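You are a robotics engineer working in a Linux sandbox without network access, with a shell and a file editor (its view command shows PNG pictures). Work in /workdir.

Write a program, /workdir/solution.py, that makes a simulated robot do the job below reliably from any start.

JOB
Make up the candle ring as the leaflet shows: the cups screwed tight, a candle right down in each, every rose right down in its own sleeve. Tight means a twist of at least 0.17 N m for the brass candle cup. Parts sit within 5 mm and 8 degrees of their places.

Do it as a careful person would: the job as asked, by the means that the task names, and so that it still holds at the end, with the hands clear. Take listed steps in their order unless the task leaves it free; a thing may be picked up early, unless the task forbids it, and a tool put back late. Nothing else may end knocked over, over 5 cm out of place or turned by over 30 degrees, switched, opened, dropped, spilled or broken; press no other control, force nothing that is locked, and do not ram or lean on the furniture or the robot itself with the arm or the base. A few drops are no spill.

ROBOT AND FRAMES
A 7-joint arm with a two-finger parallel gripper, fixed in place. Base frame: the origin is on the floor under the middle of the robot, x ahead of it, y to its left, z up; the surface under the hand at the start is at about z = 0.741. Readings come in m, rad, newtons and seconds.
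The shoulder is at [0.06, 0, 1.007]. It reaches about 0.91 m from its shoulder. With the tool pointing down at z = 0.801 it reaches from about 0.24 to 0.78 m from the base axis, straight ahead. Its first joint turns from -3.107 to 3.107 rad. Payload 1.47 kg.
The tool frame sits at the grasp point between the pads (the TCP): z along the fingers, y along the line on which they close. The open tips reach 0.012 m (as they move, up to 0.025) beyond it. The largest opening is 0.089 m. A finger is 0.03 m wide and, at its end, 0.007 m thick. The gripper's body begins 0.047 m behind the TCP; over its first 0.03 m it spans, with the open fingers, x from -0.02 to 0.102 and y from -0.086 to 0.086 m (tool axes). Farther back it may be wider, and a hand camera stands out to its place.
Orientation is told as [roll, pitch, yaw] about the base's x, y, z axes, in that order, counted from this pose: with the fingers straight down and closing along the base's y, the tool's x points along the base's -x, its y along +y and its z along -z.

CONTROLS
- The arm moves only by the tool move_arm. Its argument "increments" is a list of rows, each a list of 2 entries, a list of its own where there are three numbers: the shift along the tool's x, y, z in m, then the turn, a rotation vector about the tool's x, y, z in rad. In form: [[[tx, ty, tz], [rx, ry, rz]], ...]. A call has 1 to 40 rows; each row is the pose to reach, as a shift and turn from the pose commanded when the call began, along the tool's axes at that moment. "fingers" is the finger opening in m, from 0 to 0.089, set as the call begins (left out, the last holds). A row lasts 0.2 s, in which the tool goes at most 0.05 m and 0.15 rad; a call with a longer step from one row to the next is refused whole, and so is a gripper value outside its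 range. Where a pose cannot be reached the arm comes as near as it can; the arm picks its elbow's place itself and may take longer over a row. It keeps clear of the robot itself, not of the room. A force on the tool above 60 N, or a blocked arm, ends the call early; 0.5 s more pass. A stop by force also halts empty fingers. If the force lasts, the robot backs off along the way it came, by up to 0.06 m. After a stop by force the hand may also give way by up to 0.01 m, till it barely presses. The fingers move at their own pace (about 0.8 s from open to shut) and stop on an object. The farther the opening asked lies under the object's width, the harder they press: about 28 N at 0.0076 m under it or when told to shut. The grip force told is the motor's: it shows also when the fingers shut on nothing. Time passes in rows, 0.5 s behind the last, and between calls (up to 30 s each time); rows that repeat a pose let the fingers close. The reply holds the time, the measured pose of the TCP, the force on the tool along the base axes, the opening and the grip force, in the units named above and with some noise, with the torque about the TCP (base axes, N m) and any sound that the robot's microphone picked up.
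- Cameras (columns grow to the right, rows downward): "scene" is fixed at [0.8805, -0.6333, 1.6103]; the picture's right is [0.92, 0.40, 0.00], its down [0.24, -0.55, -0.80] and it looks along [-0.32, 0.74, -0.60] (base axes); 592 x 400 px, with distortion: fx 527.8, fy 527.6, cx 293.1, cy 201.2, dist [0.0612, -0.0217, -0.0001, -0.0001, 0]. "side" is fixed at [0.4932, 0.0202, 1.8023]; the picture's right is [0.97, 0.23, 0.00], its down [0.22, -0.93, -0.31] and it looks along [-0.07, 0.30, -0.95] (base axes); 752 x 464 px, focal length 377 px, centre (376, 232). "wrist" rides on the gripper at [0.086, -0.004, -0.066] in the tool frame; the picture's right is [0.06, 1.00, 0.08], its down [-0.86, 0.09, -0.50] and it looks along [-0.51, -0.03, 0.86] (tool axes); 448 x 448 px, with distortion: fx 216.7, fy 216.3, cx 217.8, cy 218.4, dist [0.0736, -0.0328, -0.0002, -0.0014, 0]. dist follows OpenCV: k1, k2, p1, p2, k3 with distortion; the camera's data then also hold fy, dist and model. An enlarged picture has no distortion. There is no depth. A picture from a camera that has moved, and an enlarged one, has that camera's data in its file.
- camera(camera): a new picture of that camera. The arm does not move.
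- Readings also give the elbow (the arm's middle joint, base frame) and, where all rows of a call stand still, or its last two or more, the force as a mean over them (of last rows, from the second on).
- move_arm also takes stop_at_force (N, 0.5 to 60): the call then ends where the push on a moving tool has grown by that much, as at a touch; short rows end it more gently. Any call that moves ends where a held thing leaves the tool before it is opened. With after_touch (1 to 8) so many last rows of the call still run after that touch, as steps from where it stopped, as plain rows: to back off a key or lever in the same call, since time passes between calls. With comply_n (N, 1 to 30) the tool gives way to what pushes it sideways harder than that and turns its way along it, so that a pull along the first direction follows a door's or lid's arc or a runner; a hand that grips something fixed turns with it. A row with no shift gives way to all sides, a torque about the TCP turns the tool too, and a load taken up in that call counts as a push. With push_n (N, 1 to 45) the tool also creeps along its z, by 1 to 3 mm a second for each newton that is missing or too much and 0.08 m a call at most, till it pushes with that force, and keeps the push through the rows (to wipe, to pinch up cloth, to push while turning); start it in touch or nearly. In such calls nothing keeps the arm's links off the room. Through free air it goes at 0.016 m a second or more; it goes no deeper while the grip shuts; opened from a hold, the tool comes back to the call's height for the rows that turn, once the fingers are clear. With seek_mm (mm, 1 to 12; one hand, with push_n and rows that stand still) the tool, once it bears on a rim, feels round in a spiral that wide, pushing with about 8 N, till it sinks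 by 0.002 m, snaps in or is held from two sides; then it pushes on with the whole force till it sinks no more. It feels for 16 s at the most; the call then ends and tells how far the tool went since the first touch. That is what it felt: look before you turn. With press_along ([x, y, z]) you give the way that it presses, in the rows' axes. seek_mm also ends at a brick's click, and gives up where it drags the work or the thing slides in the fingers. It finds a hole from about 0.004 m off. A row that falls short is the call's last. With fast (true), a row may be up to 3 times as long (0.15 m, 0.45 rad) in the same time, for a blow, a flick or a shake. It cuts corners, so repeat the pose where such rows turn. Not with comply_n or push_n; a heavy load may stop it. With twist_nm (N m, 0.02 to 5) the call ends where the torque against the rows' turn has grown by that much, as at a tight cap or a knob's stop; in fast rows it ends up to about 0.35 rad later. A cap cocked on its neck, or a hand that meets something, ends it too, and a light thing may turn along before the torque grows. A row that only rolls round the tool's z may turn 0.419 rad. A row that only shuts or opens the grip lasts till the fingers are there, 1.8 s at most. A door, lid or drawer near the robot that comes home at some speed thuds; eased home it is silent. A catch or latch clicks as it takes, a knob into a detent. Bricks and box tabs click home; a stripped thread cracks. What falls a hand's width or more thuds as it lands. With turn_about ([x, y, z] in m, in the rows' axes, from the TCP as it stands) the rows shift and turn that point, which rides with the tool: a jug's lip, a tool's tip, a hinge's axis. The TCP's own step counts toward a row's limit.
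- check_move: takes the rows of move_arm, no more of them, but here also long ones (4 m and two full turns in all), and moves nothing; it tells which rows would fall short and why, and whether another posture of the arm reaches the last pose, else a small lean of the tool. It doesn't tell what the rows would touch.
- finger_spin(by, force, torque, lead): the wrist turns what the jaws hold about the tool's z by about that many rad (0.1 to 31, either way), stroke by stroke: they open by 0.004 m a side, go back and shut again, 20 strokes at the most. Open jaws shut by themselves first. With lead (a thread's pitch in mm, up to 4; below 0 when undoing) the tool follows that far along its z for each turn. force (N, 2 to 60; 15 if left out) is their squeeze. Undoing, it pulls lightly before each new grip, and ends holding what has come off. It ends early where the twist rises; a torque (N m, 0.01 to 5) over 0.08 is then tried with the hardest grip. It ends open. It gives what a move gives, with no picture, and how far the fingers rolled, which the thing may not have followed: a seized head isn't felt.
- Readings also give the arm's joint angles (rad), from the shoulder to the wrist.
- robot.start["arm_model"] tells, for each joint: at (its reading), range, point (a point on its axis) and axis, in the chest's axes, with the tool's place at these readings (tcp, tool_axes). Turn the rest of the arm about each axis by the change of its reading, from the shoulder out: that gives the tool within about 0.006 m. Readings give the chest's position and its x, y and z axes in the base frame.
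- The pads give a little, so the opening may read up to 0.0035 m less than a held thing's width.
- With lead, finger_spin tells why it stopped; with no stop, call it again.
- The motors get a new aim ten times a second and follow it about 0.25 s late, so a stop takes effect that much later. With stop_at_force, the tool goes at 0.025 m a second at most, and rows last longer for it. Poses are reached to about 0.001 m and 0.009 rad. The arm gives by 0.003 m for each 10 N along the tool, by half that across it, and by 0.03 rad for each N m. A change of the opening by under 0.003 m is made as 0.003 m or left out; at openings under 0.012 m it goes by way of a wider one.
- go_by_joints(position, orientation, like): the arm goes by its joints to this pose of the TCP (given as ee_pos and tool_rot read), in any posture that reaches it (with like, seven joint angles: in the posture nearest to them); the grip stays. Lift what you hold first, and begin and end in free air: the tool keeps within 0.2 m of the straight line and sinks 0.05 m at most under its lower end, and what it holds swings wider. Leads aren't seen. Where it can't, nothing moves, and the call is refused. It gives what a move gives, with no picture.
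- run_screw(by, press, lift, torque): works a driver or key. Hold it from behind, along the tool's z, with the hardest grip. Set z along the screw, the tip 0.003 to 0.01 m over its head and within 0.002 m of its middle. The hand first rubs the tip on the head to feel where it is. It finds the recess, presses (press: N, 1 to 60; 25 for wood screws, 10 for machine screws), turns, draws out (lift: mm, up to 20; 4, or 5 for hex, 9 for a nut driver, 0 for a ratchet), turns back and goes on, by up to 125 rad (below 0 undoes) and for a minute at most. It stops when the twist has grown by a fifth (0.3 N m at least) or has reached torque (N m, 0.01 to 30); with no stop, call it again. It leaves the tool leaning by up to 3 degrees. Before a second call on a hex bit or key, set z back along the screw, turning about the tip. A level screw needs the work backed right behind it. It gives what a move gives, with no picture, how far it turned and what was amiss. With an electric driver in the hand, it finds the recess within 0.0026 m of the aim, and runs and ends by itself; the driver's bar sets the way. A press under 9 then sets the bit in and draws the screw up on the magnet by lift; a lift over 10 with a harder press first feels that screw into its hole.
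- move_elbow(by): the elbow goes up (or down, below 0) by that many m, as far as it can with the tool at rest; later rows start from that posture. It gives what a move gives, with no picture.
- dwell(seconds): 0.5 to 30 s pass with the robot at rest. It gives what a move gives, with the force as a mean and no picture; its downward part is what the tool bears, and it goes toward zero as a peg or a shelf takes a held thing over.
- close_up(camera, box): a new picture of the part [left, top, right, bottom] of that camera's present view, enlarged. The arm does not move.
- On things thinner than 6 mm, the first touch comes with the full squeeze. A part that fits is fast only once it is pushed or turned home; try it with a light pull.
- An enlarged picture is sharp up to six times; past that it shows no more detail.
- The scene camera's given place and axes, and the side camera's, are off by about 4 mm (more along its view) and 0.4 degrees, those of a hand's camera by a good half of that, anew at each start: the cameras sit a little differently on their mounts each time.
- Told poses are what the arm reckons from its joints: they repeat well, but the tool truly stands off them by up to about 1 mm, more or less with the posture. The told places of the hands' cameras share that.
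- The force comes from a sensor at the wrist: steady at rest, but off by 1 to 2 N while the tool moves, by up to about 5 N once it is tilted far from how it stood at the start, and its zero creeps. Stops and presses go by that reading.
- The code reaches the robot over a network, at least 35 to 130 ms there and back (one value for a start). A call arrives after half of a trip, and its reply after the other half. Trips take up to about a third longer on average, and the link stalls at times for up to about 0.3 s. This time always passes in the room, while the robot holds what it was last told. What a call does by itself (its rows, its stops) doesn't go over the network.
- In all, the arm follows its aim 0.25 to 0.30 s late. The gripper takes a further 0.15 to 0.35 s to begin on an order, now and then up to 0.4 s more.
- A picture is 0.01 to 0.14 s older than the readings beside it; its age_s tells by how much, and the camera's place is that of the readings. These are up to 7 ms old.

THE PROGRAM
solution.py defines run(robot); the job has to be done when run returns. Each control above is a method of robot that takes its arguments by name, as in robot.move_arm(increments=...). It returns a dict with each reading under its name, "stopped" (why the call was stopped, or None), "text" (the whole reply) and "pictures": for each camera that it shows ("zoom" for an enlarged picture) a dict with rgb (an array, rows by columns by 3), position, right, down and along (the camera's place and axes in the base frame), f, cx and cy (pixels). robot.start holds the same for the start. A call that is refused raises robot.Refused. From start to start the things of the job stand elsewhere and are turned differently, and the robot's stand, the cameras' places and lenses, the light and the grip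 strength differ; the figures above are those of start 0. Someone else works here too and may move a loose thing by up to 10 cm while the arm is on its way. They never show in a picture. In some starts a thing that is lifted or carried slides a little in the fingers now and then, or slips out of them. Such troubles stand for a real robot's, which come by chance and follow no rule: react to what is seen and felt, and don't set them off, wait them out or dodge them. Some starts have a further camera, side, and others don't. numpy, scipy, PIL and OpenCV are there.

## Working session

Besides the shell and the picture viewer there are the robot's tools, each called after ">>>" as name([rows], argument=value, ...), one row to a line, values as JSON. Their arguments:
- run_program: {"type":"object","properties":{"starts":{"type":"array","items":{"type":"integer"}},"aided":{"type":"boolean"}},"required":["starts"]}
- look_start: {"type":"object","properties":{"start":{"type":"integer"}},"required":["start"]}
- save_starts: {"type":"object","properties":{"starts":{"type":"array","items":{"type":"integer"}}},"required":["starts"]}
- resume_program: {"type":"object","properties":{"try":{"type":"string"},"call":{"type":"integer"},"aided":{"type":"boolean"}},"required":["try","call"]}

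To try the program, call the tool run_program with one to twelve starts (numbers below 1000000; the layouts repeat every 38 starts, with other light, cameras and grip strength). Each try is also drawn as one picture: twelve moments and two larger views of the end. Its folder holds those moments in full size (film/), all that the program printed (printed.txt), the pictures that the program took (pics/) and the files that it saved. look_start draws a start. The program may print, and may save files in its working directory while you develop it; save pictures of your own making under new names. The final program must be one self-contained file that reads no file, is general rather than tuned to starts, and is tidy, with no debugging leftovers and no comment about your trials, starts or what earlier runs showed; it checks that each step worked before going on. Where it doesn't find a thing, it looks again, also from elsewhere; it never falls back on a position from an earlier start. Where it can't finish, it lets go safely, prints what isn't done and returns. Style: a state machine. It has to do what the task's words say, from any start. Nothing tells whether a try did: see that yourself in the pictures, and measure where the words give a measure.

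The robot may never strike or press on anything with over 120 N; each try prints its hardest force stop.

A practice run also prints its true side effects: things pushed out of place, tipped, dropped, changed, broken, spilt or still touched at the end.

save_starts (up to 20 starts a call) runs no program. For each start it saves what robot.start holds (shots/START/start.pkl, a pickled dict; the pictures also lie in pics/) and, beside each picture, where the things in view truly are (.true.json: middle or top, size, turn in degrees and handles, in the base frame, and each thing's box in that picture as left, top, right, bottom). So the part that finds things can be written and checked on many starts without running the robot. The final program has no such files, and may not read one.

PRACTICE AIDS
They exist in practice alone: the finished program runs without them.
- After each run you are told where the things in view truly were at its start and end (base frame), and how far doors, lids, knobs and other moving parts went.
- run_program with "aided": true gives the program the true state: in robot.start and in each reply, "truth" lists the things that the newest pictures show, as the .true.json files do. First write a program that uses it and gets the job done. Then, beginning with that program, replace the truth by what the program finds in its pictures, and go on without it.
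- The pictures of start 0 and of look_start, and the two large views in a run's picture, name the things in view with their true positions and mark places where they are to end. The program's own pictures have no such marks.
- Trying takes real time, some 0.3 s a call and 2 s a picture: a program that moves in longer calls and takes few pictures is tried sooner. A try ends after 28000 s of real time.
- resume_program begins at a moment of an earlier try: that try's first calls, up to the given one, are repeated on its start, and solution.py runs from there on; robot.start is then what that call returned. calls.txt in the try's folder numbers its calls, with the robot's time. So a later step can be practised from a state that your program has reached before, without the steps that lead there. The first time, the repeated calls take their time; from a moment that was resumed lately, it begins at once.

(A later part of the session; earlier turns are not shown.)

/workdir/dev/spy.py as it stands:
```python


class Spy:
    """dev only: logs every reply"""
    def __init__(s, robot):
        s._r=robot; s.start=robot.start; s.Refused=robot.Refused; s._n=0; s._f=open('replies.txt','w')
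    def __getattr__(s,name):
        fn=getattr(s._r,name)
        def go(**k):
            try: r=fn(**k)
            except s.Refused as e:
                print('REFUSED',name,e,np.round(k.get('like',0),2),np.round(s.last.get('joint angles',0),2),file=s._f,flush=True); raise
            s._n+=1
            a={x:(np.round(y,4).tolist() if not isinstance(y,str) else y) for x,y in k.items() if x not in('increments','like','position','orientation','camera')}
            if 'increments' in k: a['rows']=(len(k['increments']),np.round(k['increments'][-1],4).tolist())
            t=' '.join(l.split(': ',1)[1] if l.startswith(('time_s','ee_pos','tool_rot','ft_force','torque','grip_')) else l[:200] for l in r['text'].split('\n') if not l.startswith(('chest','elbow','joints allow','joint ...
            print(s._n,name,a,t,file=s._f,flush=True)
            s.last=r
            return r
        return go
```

```bash
cd /workdir && ls && wc -l src/* dev/* && cat mk.sh && cat src/10_geometry.py src/20_arm.py
```

```text
dev
mk.sh
mont.py
old
pics
runs
shots
solution.py
src
start0
summ.py
v
  186 src/10_geometry.py
  296 src/20_arm.py
  136 src/30_outline.py
  206 src/40_ring.py
  230 src/50_parts.py
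   91 src/60_room.py
  137 src/70_scout.py
   90 src/80_planner.py
  238 src/90_job.py
   37 dev/base0.py
  113 dev/base1.py
   22 dev/collect.py
   17 dev/e1.py
   45 dev/hook.py
   42 dev/lib.py
   20 dev/spy.py
   12 dev/stats_.py
   41 dev/t1.py
   16 dev/t2.py
   10 dev/t3.py
   17 dev/t4.py
    8 dev/t5.py
    9 dev/t6.py
   10 dev/t7.py
    9 dev/t8.py
    9 dev/w.py
 2047 total
#!/bin/bash
# mk.sh [state pickle]  : dev build;  mk.sh final : clean build
cd /workdir; rm -f dev/resume.txt
if [ "$1" = final ]; then cat src/*.py > solution.py; else cat src/*.py dev/spy.py dev/hook.py > solution.py; [ -n "$1" ] && realpath $1 > dev/resume.txt; fi
python -c "import ast;ast.parse(open('/workdir/solution.py').read())"
"""Makes up the candle ring as its leaflet shows: cups, roses, candles.

The job is a state machine (class Job). The ring, the parts, the leaflet and whatever
else stands about are found with the hand camera, heights are checked by touch, and
every step is checked by force and by sight before the next one begins.
Lengths are in metres and angles in radians.
"""
import copy
import itertools
from collections import namedtuple

import cv2
import numpy as np
from scipy import ndimage
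from scipy.optimize import least_squares
from scipy.spatial import cKDTree
from scipy.spatial.transform import Rotation

DEG = np.pi / 180
UP = np.array([0.0, 0.0, 1.0])
TOOL_DOWN = np.diag([-1.0, 1.0, -1.0])
WIDE_OPEN = 0.089
HOVER = 0.06
LEVERS = np.array([0.5, 0.5, 0.3, 0.4, 0.2, 0.2, 0.08])  # hand travel per radian of each joint


class Trouble(Exception):
    """A step did not work out; the message says what was seen or felt."""


class Slipped(Trouble):
    """The held part has left the fingers."""


# ---------------------------------------------------------------- geometry

def norm(vector):
    return np.linalg.norm(vector, axis=-1)


def unit(vector):
    vector = np.asarray(vector, float)
    return vector / np.maximum(norm(vector)[..., None], 1e-12)


def turn(vector):
    return Rotation.from_rotvec(vector).as_matrix()


def turn_vector(matrix):
    return Rotation.from_matrix(matrix).as_rotvec()


def wrap(angle):
    return (angle + np.pi) % (2 * np.pi) - np.pi


def round_about(count):
    return np.arange(count) * 2 * np.pi / count


def heading(angle):
    """Level unit vectors at these compass angles."""
    return np.stack([np.cos(angle), np.sin(angle), np.zeros(np.shape(angle))], -1)


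def all_ways(count):
    """Unit vectors spread evenly over the sphere."""
    rise = np.linspace(-1, 1, count)[:, None]
    return heading(np.arange(count) * np.pi * (3 - 5 ** 0.5)) * np.sqrt(1 - rise ** 2) + rise * UP


def bearing(vector):
    return np.arctan2(vector[..., 1], vector[..., 0])


def between(a, b):
    return np.arccos(np.clip(np.sum(unit(a) * unit(b), -1), -1, 1))


def across(axis):
    """Two unit vectors square to the axis and to each other."""
    first = unit(np.cross(axis, UP if abs(axis[2]) < 0.7 else [0.0, 1.0, 0.0]))
    return first, np.cross(axis, first)


def swing(a, b):
    """The smallest turn that takes direction a to direction b."""
    normal = np.cross(a, b)
    return turn(between(a, b) * (unit(normal) if norm(normal) > 1e-9 else across(a)[0]))


def attitude(yaw, lean=0.0):
    """Tool axes with the camera's side toward yaw and the fingers leaning that way."""
    return turn(UP * (yaw + np.pi)) @ TOOL_DOWN @ turn([0.0, lean, 0.0])


def at_height(point, z):
    return np.array([point[0], point[1], z])


def lattice(centre, half, step, u=(1.0, 0.0, 0.0), v=(0.0, 1.0, 0.0)):
    """A square of points about the centre; columns run along u and rows along v."""
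    count = int(round(half / step))
    ticks = np.arange(-count, count + 1) * step
    return centre + ticks[None, :, None] * np.array(u) + ticks[:, None, None] * np.array(v)


def crossing(eyes, rays):
    """The point nearest to all the rays, and by how much each one misses it."""
    eyes, rays = np.array(eyes), np.array(rays)
    flatten = np.eye(3) - rays[:, :, None] * rays[:, None, :]
    point = np.linalg.lstsq(flatten.sum(0), np.einsum("nij,nj->i", flatten, eyes), rcond=None)[0]
    return point, norm(np.einsum("nij,nj->ni", flatten, point - eyes))


def disc(radius):
    size = 2 * max(1, int(round(radius))) + 1
    return cv2.getStructuringElement(cv2.MORPH_ELLIPSE, (size, size))


def band_mean(image, inner, outer):
    """The mean over a ring-shaped band about each pixel."""
    reach = int(np.ceil(outer))
    radius = np.hypot(*np.mgrid[-reach:reach + 1, -reach:reach + 1])
    kernel = ((radius >= inner) & (radius <= outer)).astype(np.float32)
    return cv2.filter2D(np.float32(image), -1, kernel / kernel.sum())


def peaks(score, apart, least, count):
    """Row and column of the highest local maxima, the best first."""
    top = (score == ndimage.maximum_filter(score, 2 * int(apart) + 1)) & (score > least)
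    found = []
    for cell in np.argwhere(top)[np.argsort(-score[top])]:
        if len(found) < count and all(norm(cell - np.array(other)) > apart for other in found):
            found.append(tuple(cell))
    return found


class View:
    """A picture with its pinhole camera, corrected by a small shift and turn."""

    def __init__(self, picture, fix=np.zeros(6)):
        self.rgb = np.asarray(picture["rgb"], np.uint8)
        self.focal = float(picture["f"])
        self.middle = np.array([picture["cx"], picture["cy"]], float)
        self.told_eye = np.array(picture["position"], float)
        axes = np.column_stack([picture["right"], picture["down"], picture["along"]])
        self.told_axes = Rotation.from_matrix(axes).as_matrix()
        self.unmasked = np.ones(self.rgb.shape[:2], np.uint8)
        self.correct(fix)

    def correct(self, fix):
        self.eye = self.told_eye + self.told_axes @ fix[:3]
        self.axes = self.told_axes @ turn(fix[3:])

    def depth(self, points):
        return (points - self.eye) @ self.axes[:, 2]

    def project(self, points):
        local = (points - self.eye) @ self.axes
        return self.middle + self.focal * local[..., :2] / np.maximum(local[..., 2:], 1e-3)

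    def ray(self, pixels):
        flat = (np.asarray(pixels, float) - self.middle) / self.focal
        return unit(flat @ self.axes[:, :2].T + self.axes[:, 2])

    def on_level(self, pixels, z):
        rays = self.ray(pixels)
        return self.eye + rays * (z - self.eye[2]) / np.minimum(rays[..., 2:], -1e-3)

    def read(self, pixels, image=None):
        """The picture, or an image of its size, at a table of pixels; 0 outside."""
        image = np.float32(self.rgb if image is None else image)
        return cv2.remap(image, np.float32(np.clip(pixels, -9, 9999)), None, cv2.INTER_LINEAR)

    def sample(self, points, image=None):
        return self.read(self.project(points), image)

    def shows(self, points):
        """Which of a table of points lie in the picture and not behind the hand."""
        return self.sample(points, self.unmasked) > 0.99

    def mask(self, corners):
        hull = cv2.convexHull(np.int32(np.clip(self.project(corners), -5000, 5000)))
        cv2.fillConvexPoly(self.unmasked, hull, 0)


# ---------------------------------------------------------------- the arm

def finger_reach(opening):
    """How far the finger tips stand out beyond the TCP; the fingers swing on links."""
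    return np.sqrt(0.055 ** 2 - (opening / 2 - 0.009) ** 2) - 0.030


def hand_balls(opening, lens):
    """The hand as rows of x, y, z and radius in the tool frame."""
    tip, half = finger_reach(opening), opening / 2
    back = tip - np.arange(6) * 0.008
    balls = []
    for side in (-1, 1):
        faces = side * (half + np.array([0.0, 0.008]))
        balls += itertools.product(np.linspace(-0.016, 0.016, 5), faces, back, [0.0])
        balls += itertools.product((-0.008, 0.008), [side * (half + 0.0145)], back[1:], [0.0])
        balls += [(0.0, side * (half + 0.011 + 0.03 * k), tip - 0.047 - 0.027 * k, 0.012)
                  for k in np.linspace(0, 1, 4)]
    for z, radius in ((-0.068, 0.029), (-0.095, 0.033), (-0.125, 0.038)):
        balls += [(0.003, y, z, radius) for y in (-0.03, -0.01, 0.01, 0.03)]
    balls += [(-0.043, 0.0, -0.1, 0.028), (0.06, 0.0, -0.105, 0.016)]
    balls += [(*(lens + [0.005, 0.0, -0.016]), 0.023)]
    balls += [(0.0, 0.0, z, 0.048) for z in (-0.16, -0.195, -0.23, -0.265)]
    return np.array(balls)


def hand_blocks(opening):
    """The corners of convex blocks that cover what the hand camera sees of the hand."""
    tip, half = finger_reach(opening) + 0.003, opening / 2
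    blocks = [list(itertools.product((-0.02, 0.031), (-0.06, 0.06), (-0.044, -0.07)))]
    for side in (-1, 1):
        inner, outer = side * (half - 0.002), side * (half + 0.017)
        blocks.append(list(itertools.product((-0.018, 0.018), (inner, outer), (tip, tip - 0.055))))
        corners = ((inner, tip - 0.04), (outer, tip - 0.04), (side * (half + 0.058), tip - 0.068),
                   (side * (half + 0.05), -0.08), (side * 0.012, -0.08))
        blocks.append([(x, y, z) for x in (-0.017, 0.017) for y, z in corners])
    return [np.array(block) for block in blocks]


class Chain:
    """The arm's kinematics, for many postures at once."""

    def __init__(self, start):
        model, chest = start["arm_model"], np.array(start["chest position"])
        self.zero = np.array(model["at"])
        self.low, self.high = np.array(model["range"]).T + [[0.1], [-0.1]]
        self.low[3] = 0.55
        self.points = np.array(model["point"]) + chest
        self.axes = unit(model["axis"])
        self.tcp = np.array(model["tcp"]) + chest
        self.tool = Rotation.from_matrix(np.array(model["tool_axes"]).T).as_matrix()
        self.shoulder = self.points[0]
        self.roll_sense = np.sign(self.axes[6] @ self.tool[:, 2])

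    def forward(self, joints):
        """The TCP, the tool's axes, and a point and direction of each joint's axis."""
        joints = np.atleast_2d(joints)
        frame, shift = np.tile(np.eye(3), (len(joints), 1, 1)), np.zeros((len(joints), 3))
        points, axes = [], []
        for angle, zero, point, axis in zip(joints.T, self.zero, self.points, self.axes):
            points.append(frame @ point + shift)
            axes.append(frame @ axis)
            frame = frame @ turn(np.outer(angle - zero, axis))
            shift = points[-1] - frame @ point
        return frame @ self.tcp + shift, frame @ self.tool, np.stack(points, 1), np.stack(axes, 1)

    def solve(self, places, tools, seed=None):
        """Elbow-up postures for these poses, and which of the poses they reach."""
        places, tools = np.atleast_2d(places), np.reshape(tools, (-1, 3, 3))
        joints = np.tile([0.0, 0.0, 0.0, 1.8, 0.0, 1.3, 0.0], (len(places), 1))
        if seed is None:
            joints[:, 0] = bearing(places - self.shoulder)
            joints[:, 6] = wrap(joints[:, 0] - bearing(tools[:, :, 1]) - np.pi / 2)
        else:
            joints[:] = seed
        for count in range(30):
            place, tool, points, axes = self.forward(joints)
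            miss = np.hstack([places - place, 0.3 * turn_vector(tools @ tool.swapaxes(1, 2))])
            effect = np.concatenate([np.cross(axes, place[:, None] - points), 0.3 * axes], 2)
            jacobian = effect.swapaxes(1, 2)
            ease = -joints * [0, 0, 0.5, 0, 0.15, 0, 0] * (count < 22)
            rest = miss[..., None] - jacobian @ ease[..., None]
            step = ease + (effect @ np.linalg.solve(jacobian @ effect + 1e-4 * np.eye(6), rest))[..., 0]
            step /= np.maximum(1.0, np.abs(step).max(1, keepdims=True) / 0.4)
            joints = np.clip(joints + step, self.low - 0.2, self.high + 0.2)
        inside = np.all((joints > self.low) & (joints < self.high), 1)
        return joints, inside & (norm(miss) < 0.001)


class Arm:
    """Moves, grips and takes pictures; keeps the latest readings."""

    def __init__(self, robot, room):
        self.robot, self.room = robot, room
        self.chain = Chain(robot.start)
        self.load = None
        self.fix = np.zeros(6)
        self.mounts = []
        self.note(robot.start)
        self.picture()

    def note(self, reply):
        self.place = np.array(reply["ee_pos"])
        self.tool = Rotation.from_euler("xyz", reply["tool_rot"]).as_matrix() @ TOOL_DOWN
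        self.joints = np.array(reply["joint angles"])
        self.opening = reply["grip_width"]
        self.force = np.array(reply.get("mean force", reply["ft_force"]))
        self.torque = np.array(reply["torque"])

    def call(self, control, **arguments):
        """Runs a control and tells why it stopped early, if it did."""
        try:
            reply = getattr(self.robot, control)(**arguments)
        except self.robot.Refused as refusal:
            raise Trouble(f"{control} was refused: {refusal}") from refusal
        self.note(reply)
        if self.load is not None and self.opening < 0.5 * self.load.width:
            raise Slipped(f"the {self.load.part.name} slipped out of the fingers")
        return reply["stopped"]

    # -- pictures

    @property
    def lens(self):
        """The hand camera's place and axes in the tool frame."""
        places, axes = zip(*self.mounts)
        axes = Rotation.from_matrix(np.mean(axes, 0)).as_matrix()
        return np.mean(places, 0) + axes @ self.fix[:3], axes @ turn(self.fix[3:])

    def picture(self, target=None, radius=None):
        """A picture of the hand camera: all it sees, or enlarged to a ball about a target."""
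        lens = self.robot.start["pictures"]["wrist"]
        size = len(lens["rgb"])
        middle, half = np.full(2, size / 2), size / 2
        if target is not None:
            place, axes = self.lens
            local = ((target - self.place) @ self.tool - place) @ axes
            flat = local[:2] / max(local[2], 0.02)
            bulge = lens["dist"][0] * (flat @ flat) if "dist" in lens else 0.0
            half = np.clip(lens["f"] * radius * norm(local) / max(local[2], 0.02) ** 2, size / 12, half)
            middle = np.array([lens["cx"], lens["cy"]]) + lens["f"] * flat * (1 + bulge)
            middle = np.clip(middle, half, size - half)
        box = np.round(np.concatenate([middle - half, middle + half])).astype(int).tolist()
        view = View(self.robot.close_up(camera="wrist", box=box)["pictures"]["zoom"], self.fix)
        self.mounts.append(((view.told_eye - self.place) @ self.tool, self.tool.T @ view.told_axes))
        self.tool = view.axes @ self.lens[1].T
        for block in hand_blocks(self.opening):
            view.mask(self.place + block @ self.tool.T)
        return view

    # -- straight moves

    def line(self, place, tool=None, step=0.03, **options):
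        """Goes straight to a pose, by this step for each row."""
        shift = (place - self.place) @ self.tool
        twist = np.zeros(3) if tool is None else turn_vector(self.tool.T @ tool)
        count = int(np.clip(np.ceil(max(norm(shift) / step, norm(twist) / 0.12)), 1, 40))
        rows = [[(shift * k).tolist(), (twist * k).tolist()] for k in np.arange(1, count + 1) / count]
        return self.call("move_arm", increments=rows, **options)

    def feel(self, place, tool=None, force=4.0, step=0.005):
        """Goes slowly to a pose and tells whether a touch ended the move."""
        return bool(self.line(place, tool, step, stop_at_force=force))

    def settle(self, place, tool=None, within=0.0004):
        """Takes up the last fraction of a millimetre."""
        for _ in range(3):
            askew = tool is not None and norm(turn_vector(self.tool.T @ tool)) > 0.012
            if askew or norm(place - self.place) > within:
                self.line(place, tool if askew else None, 0.004)

    def stay(self, rows=1, **options):
        return self.call("move_arm", increments=[[[0, 0, 0], [0, 0, 0]]] * rows, **options)

    def fingers(self, opening):
        opening = float(np.clip(opening, 0.0, WIDE_OPEN))
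        if abs(opening - self.opening) > 0.002:
            self.stay(fingers=opening)

    def press(self, force, rows=6, **options):
        """Presses straight down."""
        return self.stay(rows, push_n=force, press_along=(-UP @ self.tool).tolist(), **options)

    def screw(self, pivot, angle, step=0.14, **options):
        """Turns clockwise, as seen from above, about the upright through a point."""
        down = -UP @ self.tool
        count = int(np.clip(np.ceil(abs(angle) / step), 1, 38))
        angles = np.sign(angle) * np.minimum(np.r_[1:count + 1, count, count] * step, abs(angle))
        return self.call("move_arm", increments=[[[0, 0, 0], (a * down).tolist()] for a in angles],
                         turn_about=((pivot - self.place) @ self.tool).tolist(), **options)

    def free_arc(self, pivot, sense, opening, ignore):
        """How far the hand can screw one way or the other before something is in its way."""
        angles = np.arange(1, 53) * 0.1
        turns = turn(np.outer(-sense * angles, UP))
        seeds = self.joints + np.outer(sense * angles * self.chain.roll_sense, np.eye(7)[6])
        postures, free = self.chain.solve(pivot + turns @ (self.place - pivot), turns @ self.tool, seeds)
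        gaps = self.gaps(postures, opening, ignore)[0]
        free &= (gaps > min(0.006, gaps[0] - 0.001)) & (sense * self.chain.roll_sense * postures[:, 6] < 2.8)
        return 0.1 * np.sum(np.cumprod(free))

    # -- planned moves

    def balls(self, joints, opening):
        """The hand and the arm in these postures: middles, and their radii."""
        place, tool, points, _ = self.chain.forward(joints)
        hand = hand_balls(opening, self.lens[0])
        share = np.linspace(0, 1, 6)[:, None]
        forearm = points[:, 3:4] * share + points[:, 5:6] * (1 - share)
        middles = np.concatenate([place[:, None] + hand[:, :3] @ tool.swapaxes(1, 2), forearm], 1)
        return middles, np.concatenate([hand[:, 3], np.full(6, 0.055)])

    def gaps(self, joints, opening, ignore=()):
        """How near the arm comes to things, and to the floor, in each posture."""
        middles, radii = self.balls(joints, opening)
        return ((self.room.distance(middles, ignore) - radii).min(1),
                (middles[..., 2] - radii).min(1) - self.room.floor)

    def leeway(self, joints):
        """The least gap between the room and the arm, with what it holds, in each posture."""
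        gaps = list(self.gaps(joints, self.opening))
        if self.load is not None:
            place, tool = self.chain.forward(joints)[:2]
            points = place[:, None] + self.load.hull() @ tool.swapaxes(1, 2)
            gaps += [self.room.distance(points).min(1), points[..., 2].min(1) - self.room.floor]
        return np.min(gaps, 0)

    def raised(self, joints, level):
        """A like posture with the TCP at least at this level, drawn in or out if need be."""
        place, tool = (value[0] for value in self.chain.forward(joints)[:2])
        if place[2] > level - 0.01:
            return joints
        outward = heading(bearing(place - self.chain.shoulder))
        places = at_height(place, level) + np.outer([0, -0.02, -0.05, 0.05, -0.1, 0.1, -0.2], outward)
        postures, reached = self.chain.solve(places, np.tile(tool, (len(places), 1, 1)), joints)
        reached &= self.leeway(postures) > 0.005
        return postures[np.argmax(reached)] if reached.any() else joints

    def route(self, goal):
        """The lowest way by the joints to a posture that keeps off everything known."""
        ends = np.array([self.joints, goal])
        places, end_gaps = self.chain.forward(ends)[0], self.leeway(ends)
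        best, best_lack = None, np.inf
        for rise in (0.0, 0.03, 0.06, 0.1, 0.14, 0.19, 0.25, 0.32):
            level = places[:, 2].min() + rise
            stops = [self.joints, self.raised(self.joints, level), self.raised(goal, level), goal]
            path = np.vstack([np.linspace(a, b, 2 + int(np.abs((b - a) * LEVERS).sum() / 0.015))
                              for a, b in zip(stops, stops[1:])])
            away = np.abs((path[:, None] - ends) * LEVERS).sum(2)
            wanted = np.minimum(0.022, (end_gaps - 0.003 + 0.06 * away).min(1))
            lack = (wanted - self.leeway(path)).max()
            if lack < best_lack - 0.001:
                best, best_lack = [b for a, b in zip(stops, stops[1:]) if b is not a], lack
            if lack <= 0:
                break
        if best_lack > 0.012:
            raise Trouble("there is no free way for the arm")
        return best

    def travel(self, place, tool, goal=None):
        """Goes through free air to a pose."""
        if goal is None:
            (goal,), (reached,) = self.chain.solve(place, tool)
            if not reached:
                raise Trouble("a pose is out of reach")
        for stop in self.route(goal):
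            spot, axes = (place, tool) if stop is goal else (v[0] for v in self.chain.forward(stop)[:2])
            angles = Rotation.from_matrix(axes @ TOOL_DOWN).as_euler("xyz")
            stopped = self.call("go_by_joints", position=spot.tolist(),
                                orientation=angles.tolist(), like=stop.tolist())
            if stopped or norm(self.place - spot) > 0.01:
                raise Trouble(f"the arm did not get where it was sent: {stopped}")

    def effort(self, postures):
        return np.abs((postures - self.joints) * LEVERS).sum(-1)

    def go_to_best(self, places, tools, costs=0.0, gap=0.025):
        """Goes to the handiest of several poses and tells which one that is."""
        postures, reached = self.chain.solve(places, tools)
        costs = costs + self.effort(postures)
        usable = np.flatnonzero(reached & (self.leeway(postures) > gap))
        for index in sorted(usable, key=lambda k: costs[k])[:3]:
            try:
                self.travel(np.asarray(places[index]), tools[index], postures[index])
                return index
            except Slipped:
                raise
            except Trouble:
                continue
        raise Trouble("no pose for the hand is both free and in reach")

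    def aim(self, eyes, tools, costs=0.0):
        """Brings the hand camera to the handiest of several places."""
        return self.go_to_best(np.array(eyes) - np.array(tools) @ self.lens[0], tools, costs)
```

```bash
cd /workdir && cat src/30_outline.py src/40_ring.py
```

```text
# ---------------------------------------------------------------- round bodies in pictures

def box_distance(*oversteps):
    """The signed distance to a box, given by how much a point oversteps each pair of faces."""
    return np.sqrt(np.sum(np.maximum(oversteps, 0) ** 2, 0)) + np.minimum(np.max(oversteps, 0), 0)


class Body:
    """A stack of cylinders on one axis: rows of start, end and radius, counted from the foot.

    Its edges in a picture are its rims (rows of station and radius) and the flanks of its
    cones (rows of a station and radius for either end).
    """

    def __init__(self, foot, axis, cylinders, rims=(), cones=()):
        self.foot, self.axis = np.array(foot, float), unit(axis)
        self.cylinders, self.rims = np.reshape(cylinders, (-1, 3)), np.reshape(rims, (-1, 2))
        self.cones = np.reshape(cones, (-1, 2, 2))

    def at(self, station):
        return self.foot + np.multiply.outer(station, self.axis)

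    def distance(self, points):
        along = (points - self.foot) @ self.axis
        out = norm(points - self.at(along))
        gaps = np.full(along.shape, np.inf)
        for start, end, radius in self.cylinders:
            gaps = np.minimum(gaps, box_distance(np.maximum(start - along, along - end), out - radius))
        return gaps

    def outline(self, eye):
        """Points on the body's edges as seen from the eye, and the edges' directions."""
        toward = eye - self.at((eye - self.foot) @ self.axis)
        front, side = unit(toward), unit(np.cross(self.axis, toward))
        points, tangents = [], []
        for start, end in self.cones:
            stations, radii = np.linspace(start, end, 12)[1:-1].T
            near = min(radii.mean() / norm(toward), 1.0)
            for sign in (-1, 1):
                points.append(self.at(stations) + np.outer(radii, near * front + sign * np.sqrt(1 - near ** 2) * side))
                tangents.append(unit(np.gradient(points[-1], axis=0)))
        spokes = heading(round_about(36))[:, :2] @ [front, side]
        for station, radius in self.rims:
            points.append(self.at(station) + radius * spokes)
            tangents.append(np.cross(self.axis, spokes))
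        return np.vstack(points), np.vstack(tangents)

    def image(self, view):
        """The image in which the body's edges are looked for."""
        return np.float32(view.rgb) / 120

    def hides(self, points, eye):
        steps = np.geomspace(0.001, 0.07, 24)[:, None, None]
        return (self.distance(points + steps * unit(eye - points)) < -0.0002).any(0)


def edge_slopes(view, image, pixels, normals, width):
    """How sharply an image changes across edges through these pixels."""
    change = view.read(pixels + width * normals, image) - view.read(pixels - width * normals, image)
    return norm(change.reshape(*pixels.shape[:2], -1))


class Sighting:
    """The edges that one view shows of a body, which may seem to have slipped across the view."""

    def __init__(self, view, body, slip=0.0):
        self.view, self.image = view, body.image(view)
        points, tangents = body.outline(view.eye)
        self.scale = view.focal / max(view.depth(points).mean(), 0.02)
        self.seen = view.shows(points[None])[0] & ~body.hides(points, view.eye)
        self.pixels = view.project(points[self.seen])
        along = unit(view.project((points + 1e-4 * tangents)[self.seen]) - self.pixels)
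        self.normals = along[:, ::-1] * [1, -1]
        self.pixels += slip * self.scale

    def moved(self, body, slip):
        """How far out the edge points would lie for another pose of the body."""
        pixels = self.view.project(body.outline(self.view.eye)[0][self.seen])
        return np.sum(((pixels - self.pixels) / self.scale + slip) * self.normals, 1)

    def blurred(self, width):
        return cv2.GaussianBlur(self.image, (0, 0), 0.7 * width)

    def best_slip(self, span):
        """The slip, by up to this span, that lays the outline on edges."""
        step = max(span / 20, 0.0004) * self.scale
        shifts = lattice(np.zeros(3), span * self.scale, step)[..., :2].reshape(-1, 1, 2)
        image, pixels = self.blurred(step), self.pixels + shifts
        slopes = (edge_slopes(self.view, image, pixels, self.normals, step)
                  - edge_slopes(self.view, image, pixels, self.normals[:, ::-1] * [1, -1], step))
        slips = shifts[:, 0] / self.scale
        return slips[np.argmax(np.tanh(slopes / 0.2).mean(1) * (1 - 0.1 * norm(slips / span) ** 2))]

    def trace(self, span):
        """How far out the nearest clear edge lies at each point, and its weight."""
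        offsets = np.linspace(-1, 1, 61) * max(span * self.scale, 1.5)
        width = max(1.0, 0.0002 * self.scale)
        pixels = self.pixels + offsets[:, None, None] * self.normals
        slopes = edge_slopes(self.view, self.blurred(width), pixels, self.normals, width)
        slopes = ndimage.gaussian_filter1d(slopes, 0.5 / (offsets[1] - offsets[0]), axis=0, mode="nearest")
        crests = np.pad((slopes[1:-1] > slopes[:-2]) & (slopes[1:-1] >= slopes[2:]), ((1, 1), (0, 0)))
        weights = np.tanh(slopes / 0.15) * crests
        best = (weights * np.exp(-(offsets[:, None] / offsets[-1]) ** 2)).argmax(0)
        return offsets[best] / self.scale, weights[best, np.arange(len(best))]


def fit_edges(views, model, doubts, span, start=0.0):
    """Fits a model, which makes a body of some numbers, to edges at most the span off.

    The numbers are expected to be zero, give or take their doubts. Views from different
    postures may disagree a little. Gives the numbers and the share of the outline found.
    """
    count = len(doubts)
    numbers = np.zeros(count) + start
    sightings = [s for s in (Sighting(view, model(numbers)) for view in views) if s.seen.sum() > 5]
    numbers = np.concatenate([numbers] + [s.best_slip(span) for s in sightings])
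    doubts = np.append(doubts, np.full(2 * len(sightings), 0.0007 if len(sightings) > 1 else 0.0001))
    for reach in (0.0016, 0.001, 0.0007):
        slips = numbers[count:].reshape(-1, 2)
        sightings = [Sighting(s.view, model(numbers[:count]), slip) for s, slip in zip(sightings, slips)]
        if not sightings or not all(s.seen.any() for s in sightings):
            return numbers[:count], 0.0
        offsets, weights = map(np.concatenate, zip(*(s.trace(reach) for s in sightings)))

        def misses(guess):
            body = model(guess[:count])
            return np.concatenate([s.moved(body, slip) for s, slip in zip(sightings, guess[count:].reshape(-1, 2))]) - offsets

        def residuals(guess):
            scaled = misses(guess) / (reach / 3)
            return np.concatenate([weights * np.sign(scaled) * np.sqrt(np.log1p(scaled ** 2)), guess / doubts])

        numbers = least_squares(residuals, numbers, x_scale=np.maximum(doubts, 0.001), max_nfev=20).x
    return numbers[:count], np.mean((np.abs(misses(numbers)) < 0.0005) * (weights > 0.15))


# ---------------------------------------------------------------- colours and the ring

class Palette:
    """Tells colours apart by how they differ from the table's, whatever the light."""

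    def __init__(self, table_rgb):
        self.red, self.blue = self.ratios(np.asarray(table_rgb, float))
        self.wood_yellow = -0.1

    @staticmethod
    def ratios(rgb):
        logs = np.log(np.float32(rgb) + 6)
        return logs[..., 0] - logs[..., 1], logs[..., 2] - logs[..., 1]

    def tints(self, rgb):
        """How much redder and how much bluer than the table, against green."""
        red, blue = self.ratios(rgb)
        return red - self.red, blue - self.blue

    def green(self, rgb):
        red, blue = self.tints(rgb)
        return ramp(-red, 0.12, 0.24) * ramp(red + blue, 0.05, -0.1)

    def scarlet(self, rgb):
        red, blue = self.tints(rgb)
        return ramp(red, 0.5, 0.7) * ramp(blue, -0.1, 0.1)

    def pink(self, rgb):
        red, blue = self.tints(rgb)
        return ramp(red, 0.2, 0.35) * ramp(blue, -0.03, 0.08) * ramp(1.3 * red - blue, -0.05, 0.05)

    def purple(self, rgb):
        red, blue = self.tints(rgb)
        return ramp(red + blue, 0.35, 0.55) * ramp(red, -0.03, 0.05) * ramp(blue - 1.3 * red, -0.05, 0.05)

    def yellow(self, rgb):
        """Yellow petals and brass alike."""
        red, blue = self.tints(rgb)
        return ramp(-blue - 1.3 * red - self.wood_yellow, 0.15, 0.3) * ramp(red, -0.04, 0.03) * ramp(-blue, 0.2, 0.35)

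    def wood(self, rgb):
        red, blue = self.tints(rgb)
        return ramp(red, 0.09, 0.17) * ramp(-blue - 0.3 * red, -0.04, 0.02) * ramp(blue + 2.2 * red, -0.1, 0.0)

    def bare(self, rgb):
        red, blue = self.tints(rgb)
        return np.float32((np.abs(red) < 0.08) & (blue > -0.22) & (blue < 0.1))


def ramp(value, none, full):
    return np.clip((value - none) / (full - none), 0.0, 1.0)


def table_colour(view, centre):
    """The commonest light colour round about a point of the table."""
    grid = lattice(centre, 0.3, 0.006)
    colours = view.sample(grid)[view.shows(grid)]
    colours = colours[colours[:, 1] >= np.median(colours[:, 1])]
    tints = np.column_stack(Palette.ratios(colours))
    crowd = cKDTree(tints).query_ball_point(tints, 0.025, return_length=True)
    return np.median(colours[crowd >= 0.8 * crowd.max()], 0)


def find_wreaths(view, level):
    """Places and radii of leafy rings about a dark middle, taken to lie at this level."""
    step = 0.004
    grid = lattice(view.on_level(view.middle, level), 0.55, step)
    table = table_colour(view, grid[len(grid) // 2, len(grid) // 2])
    rgb, shown = view.sample(grid), view.shows(grid)
    green = Palette(table).green(rgb) * shown
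    dark = (rgb[..., 0] < 0.72 * table[0]) * shown * (1 - green)
    radii = np.arange(0.07, 0.17, 0.008) / step
    scores = np.array([band_mean(np.sqrt(band_mean(green, 0, 0.2 * r).clip(0)), 0.9 * r, 1.1 * r)
                       * band_mean(dark, 0, 0.6 * r) ** 3 for r in radii])
    return [(grid[cell], radii[scores[:, cell[0], cell[1]].argmax()] * step)
            for cell in peaks(scores.max(0), 25, 0.2, 2)]


class Ring:
    """The ring's pose and size. Its seats are told as angles from the bow."""

    SLEEVES = np.array([20, 100, 140, 220, 260, 340]) * DEG
    STUDS = np.array([60, 180, 300]) * DEG
    RADIUS = 0.099
    HEIGHT = 0.072

    def __init__(self, centre, radius, bow):
        self.centre, self.radius, self.bow = np.array(centre, float), radius, bow
        self.tall = 1.0

    @property
    def wide(self):
        """The kit's widths, like its heights (tall), as a share of the catalogue's."""
        return self.radius / self.RADIUS

    @property
    def table(self):
        return self.centre[2] - self.HEIGHT * self.tall

    def seat(self, angle, height=HEIGHT):
        """The point of a seat's axis at this catalogue height over the table."""
        return (self.centre + self.radius * heading(self.bow + angle)
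                + UP * (height - self.HEIGHT) * self.tall)

    def plate(self):
        top, radius = 0.0096 * self.tall, 0.1319 * self.wide
        return Body(at_height(self.centre, self.table), UP, [0.0, top, radius], [top, radius])

    def distance(self, points):
        out = np.abs(norm((points - self.centre)[..., :2]) - 0.098 * self.wide)
        vine = box_distance(out - 0.026 * self.wide + 0.015, points[..., 2] - self.table - 0.053 * self.tall + 0.015)
        posts = [Body(self.seat(angle, 0.0), UP, [0.0, top * self.tall, radius * self.wide])
                 for angles, top, radius in ((self.SLEEVES, 0.072, 0.0085), (self.STUDS, 0.066, 0.004))
                 for angle in angles]
        return np.min([vine - 0.015] + [body.distance(points) for body in posts + [self.plate()]], 0)


def find_ring(view, palette, centre, radius):
    """The ring by its sleeves and its bow, taken to lie at the level of the centre."""
    step = radius / 130
    grid = lattice(centre, 1.7 * radius, step)
    rgb = cv2.GaussianBlur(view.sample(grid), (0, 0), 1.0)
    red, _ = palette.tints(rgb)
    pale = rgb[..., 1] * ramp(-red, 0.04, 0.12)
    score = np.zeros(pale.shape, np.float32)
    for reach in (6.0, 7.0, 8.2):
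        shifts = np.round(reach * heading(round_about(12))[:, :2]).astype(int)
        rim = np.sort([np.roll(pale, shift, (0, 1)) for shift in shifts], 0)[1]
        score = np.maximum(score, rim - band_mean(rgb[..., 1], 0, 2))
    spots = np.array([grid[cell][:2] @ [1, 1j] for cell in peaks(score, 12, 12, 12)])
    pattern = np.exp(1j * Ring.SLEEVES)
    best, most = None, 3
    for (a, b), (i, j) in itertools.product(itertools.permutations(spots, 2), ((0, 2), (1, 3), (0, 3))):
        size = (b - a) / (pattern[j] - pattern[i])
        middle = a - size * pattern[i]
        misses = np.abs(middle + size * pattern[:, None] - spots).min(1) / abs(size)
        count = np.sum(1 - misses[misses < 0.05])
        if count > most and 0.75 < abs(size) / radius < 1.3 and abs(middle - centre[:2] @ [1, 1j]) < radius / 2:
            best, most = Ring([middle.real, middle.imag, centre[2]], abs(size), np.angle(size)), count
    if best is None:
        return None
    scarlet = palette.scarlet(rgb)
    sides = best.bow + round_about(3)
    ribbon = [scarlet[norm(grid - best.centre - 1.15 * best.radius * heading(side)) < 0.4 * best.radius].sum()
              for side in sides]
    best.bow = sides[np.argmax(ribbon)]
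    return best if max(ribbon) > 40 + 2 * np.median(ribbon) else None


def spot_sleeve(view, palette, point, wide, span):
    """The mouth of a sleeve, a pale green flange about a dark hole, near this point."""
    step = max(0.00015, span / 40)
    hole, flange = 0.0031 * wide / step, 0.0085 * wide / step
    grid = lattice(point, span + 0.011 * wide, step)
    rgb = view.sample(grid)
    light = np.log(rgb[..., 1] + 10)
    score = (band_mean(light, hole, 1.7 * hole) - band_mean(light, 0, hole)).clip(max=0.3)
    score += band_mean(rgb[..., 1], hole, flange) / 60
    spot = grid[np.unravel_index(np.argmax(score * (norm(grid - point) < span)), score.shape)]
    mouth = lambda shift: Body(spot + [*shift, 0], UP, [], np.outer([hole, flange], [0, step]))
    shift, share = fit_edges([view], mouth, np.full(2, 0.002), 0.001)
    spot = spot + [*shift, 0]
    rings = spot + np.multiply.outer([0.0012, 0.0054], wide * heading(round_about(16)))
    inner, outer = view.sample(rings)
    pale = np.percentile(outer[:, 1], 10) > max(1.2 * inner[:, 1].mean(), 0.7 * outer[:, 1].max())
    greenish = palette.tints(outer.mean(0))[0] < -0.05
    return spot if share > 0.5 and pale and greenish and view.shows(rings).all() else None


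def calibrate(views, palette, ring):
    """Fits the ring and the hand camera's mount to the sleeves in the views."""
    fix = np.zeros(6)
    for span in (0.012, 0.003):
        sightings = []
        for view, angle in itertools.product(views, Ring.SLEEVES):
            spot = spot_sleeve(view, palette, ring.seat(angle), ring.wide, span)
            if spot is not None:
                sightings.append((view, angle, view.project(spot)))
        if len(sightings) < 20:
            raise Trouble("too few of the ring's sleeves were seen")

        def residuals(numbers):
            ring.centre, (ring.radius, ring.bow) = numbers[6:9].copy(), numbers[9:]
            for view in views:
                view.correct(numbers[:6])
            misses = np.ravel([(view.project(ring.seat(angle)) - pixel) / view.focal / 0.001
                               for view, angle, pixel in sightings])
            return np.concatenate([np.arcsinh(misses), numbers[:3] / 0.003, numbers[3:6] / 0.005])

        numbers = least_squares(residuals, np.concatenate([fix, ring.centre, [ring.radius, ring.bow]])).x
        fix, misses = numbers[:6], residuals(numbers)
    if np.median(np.abs(misses)) > 1.6:
        raise Trouble("the pictures of the ring do not agree")
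    return fix


def measure_height(views, ring):
    """Finds how tall the kit is from the drop between the sleeves and the plate's rim."""
    sizes, scores = np.arange(0.72, 1.4, 0.01), []
    for ring.tall in sizes:
        rims = [Sighting(view, ring.plate()) for view in views]
        slopes = [edge_slopes(rim.view, rim.image, rim.pixels[None], rim.normals, 1.5) for rim in rims]
        scores.append(np.tanh(np.hstack(slopes)).mean())
    ring.tall = sizes[ndimage.gaussian_filter1d(scores, 1.0).argmax()]
```

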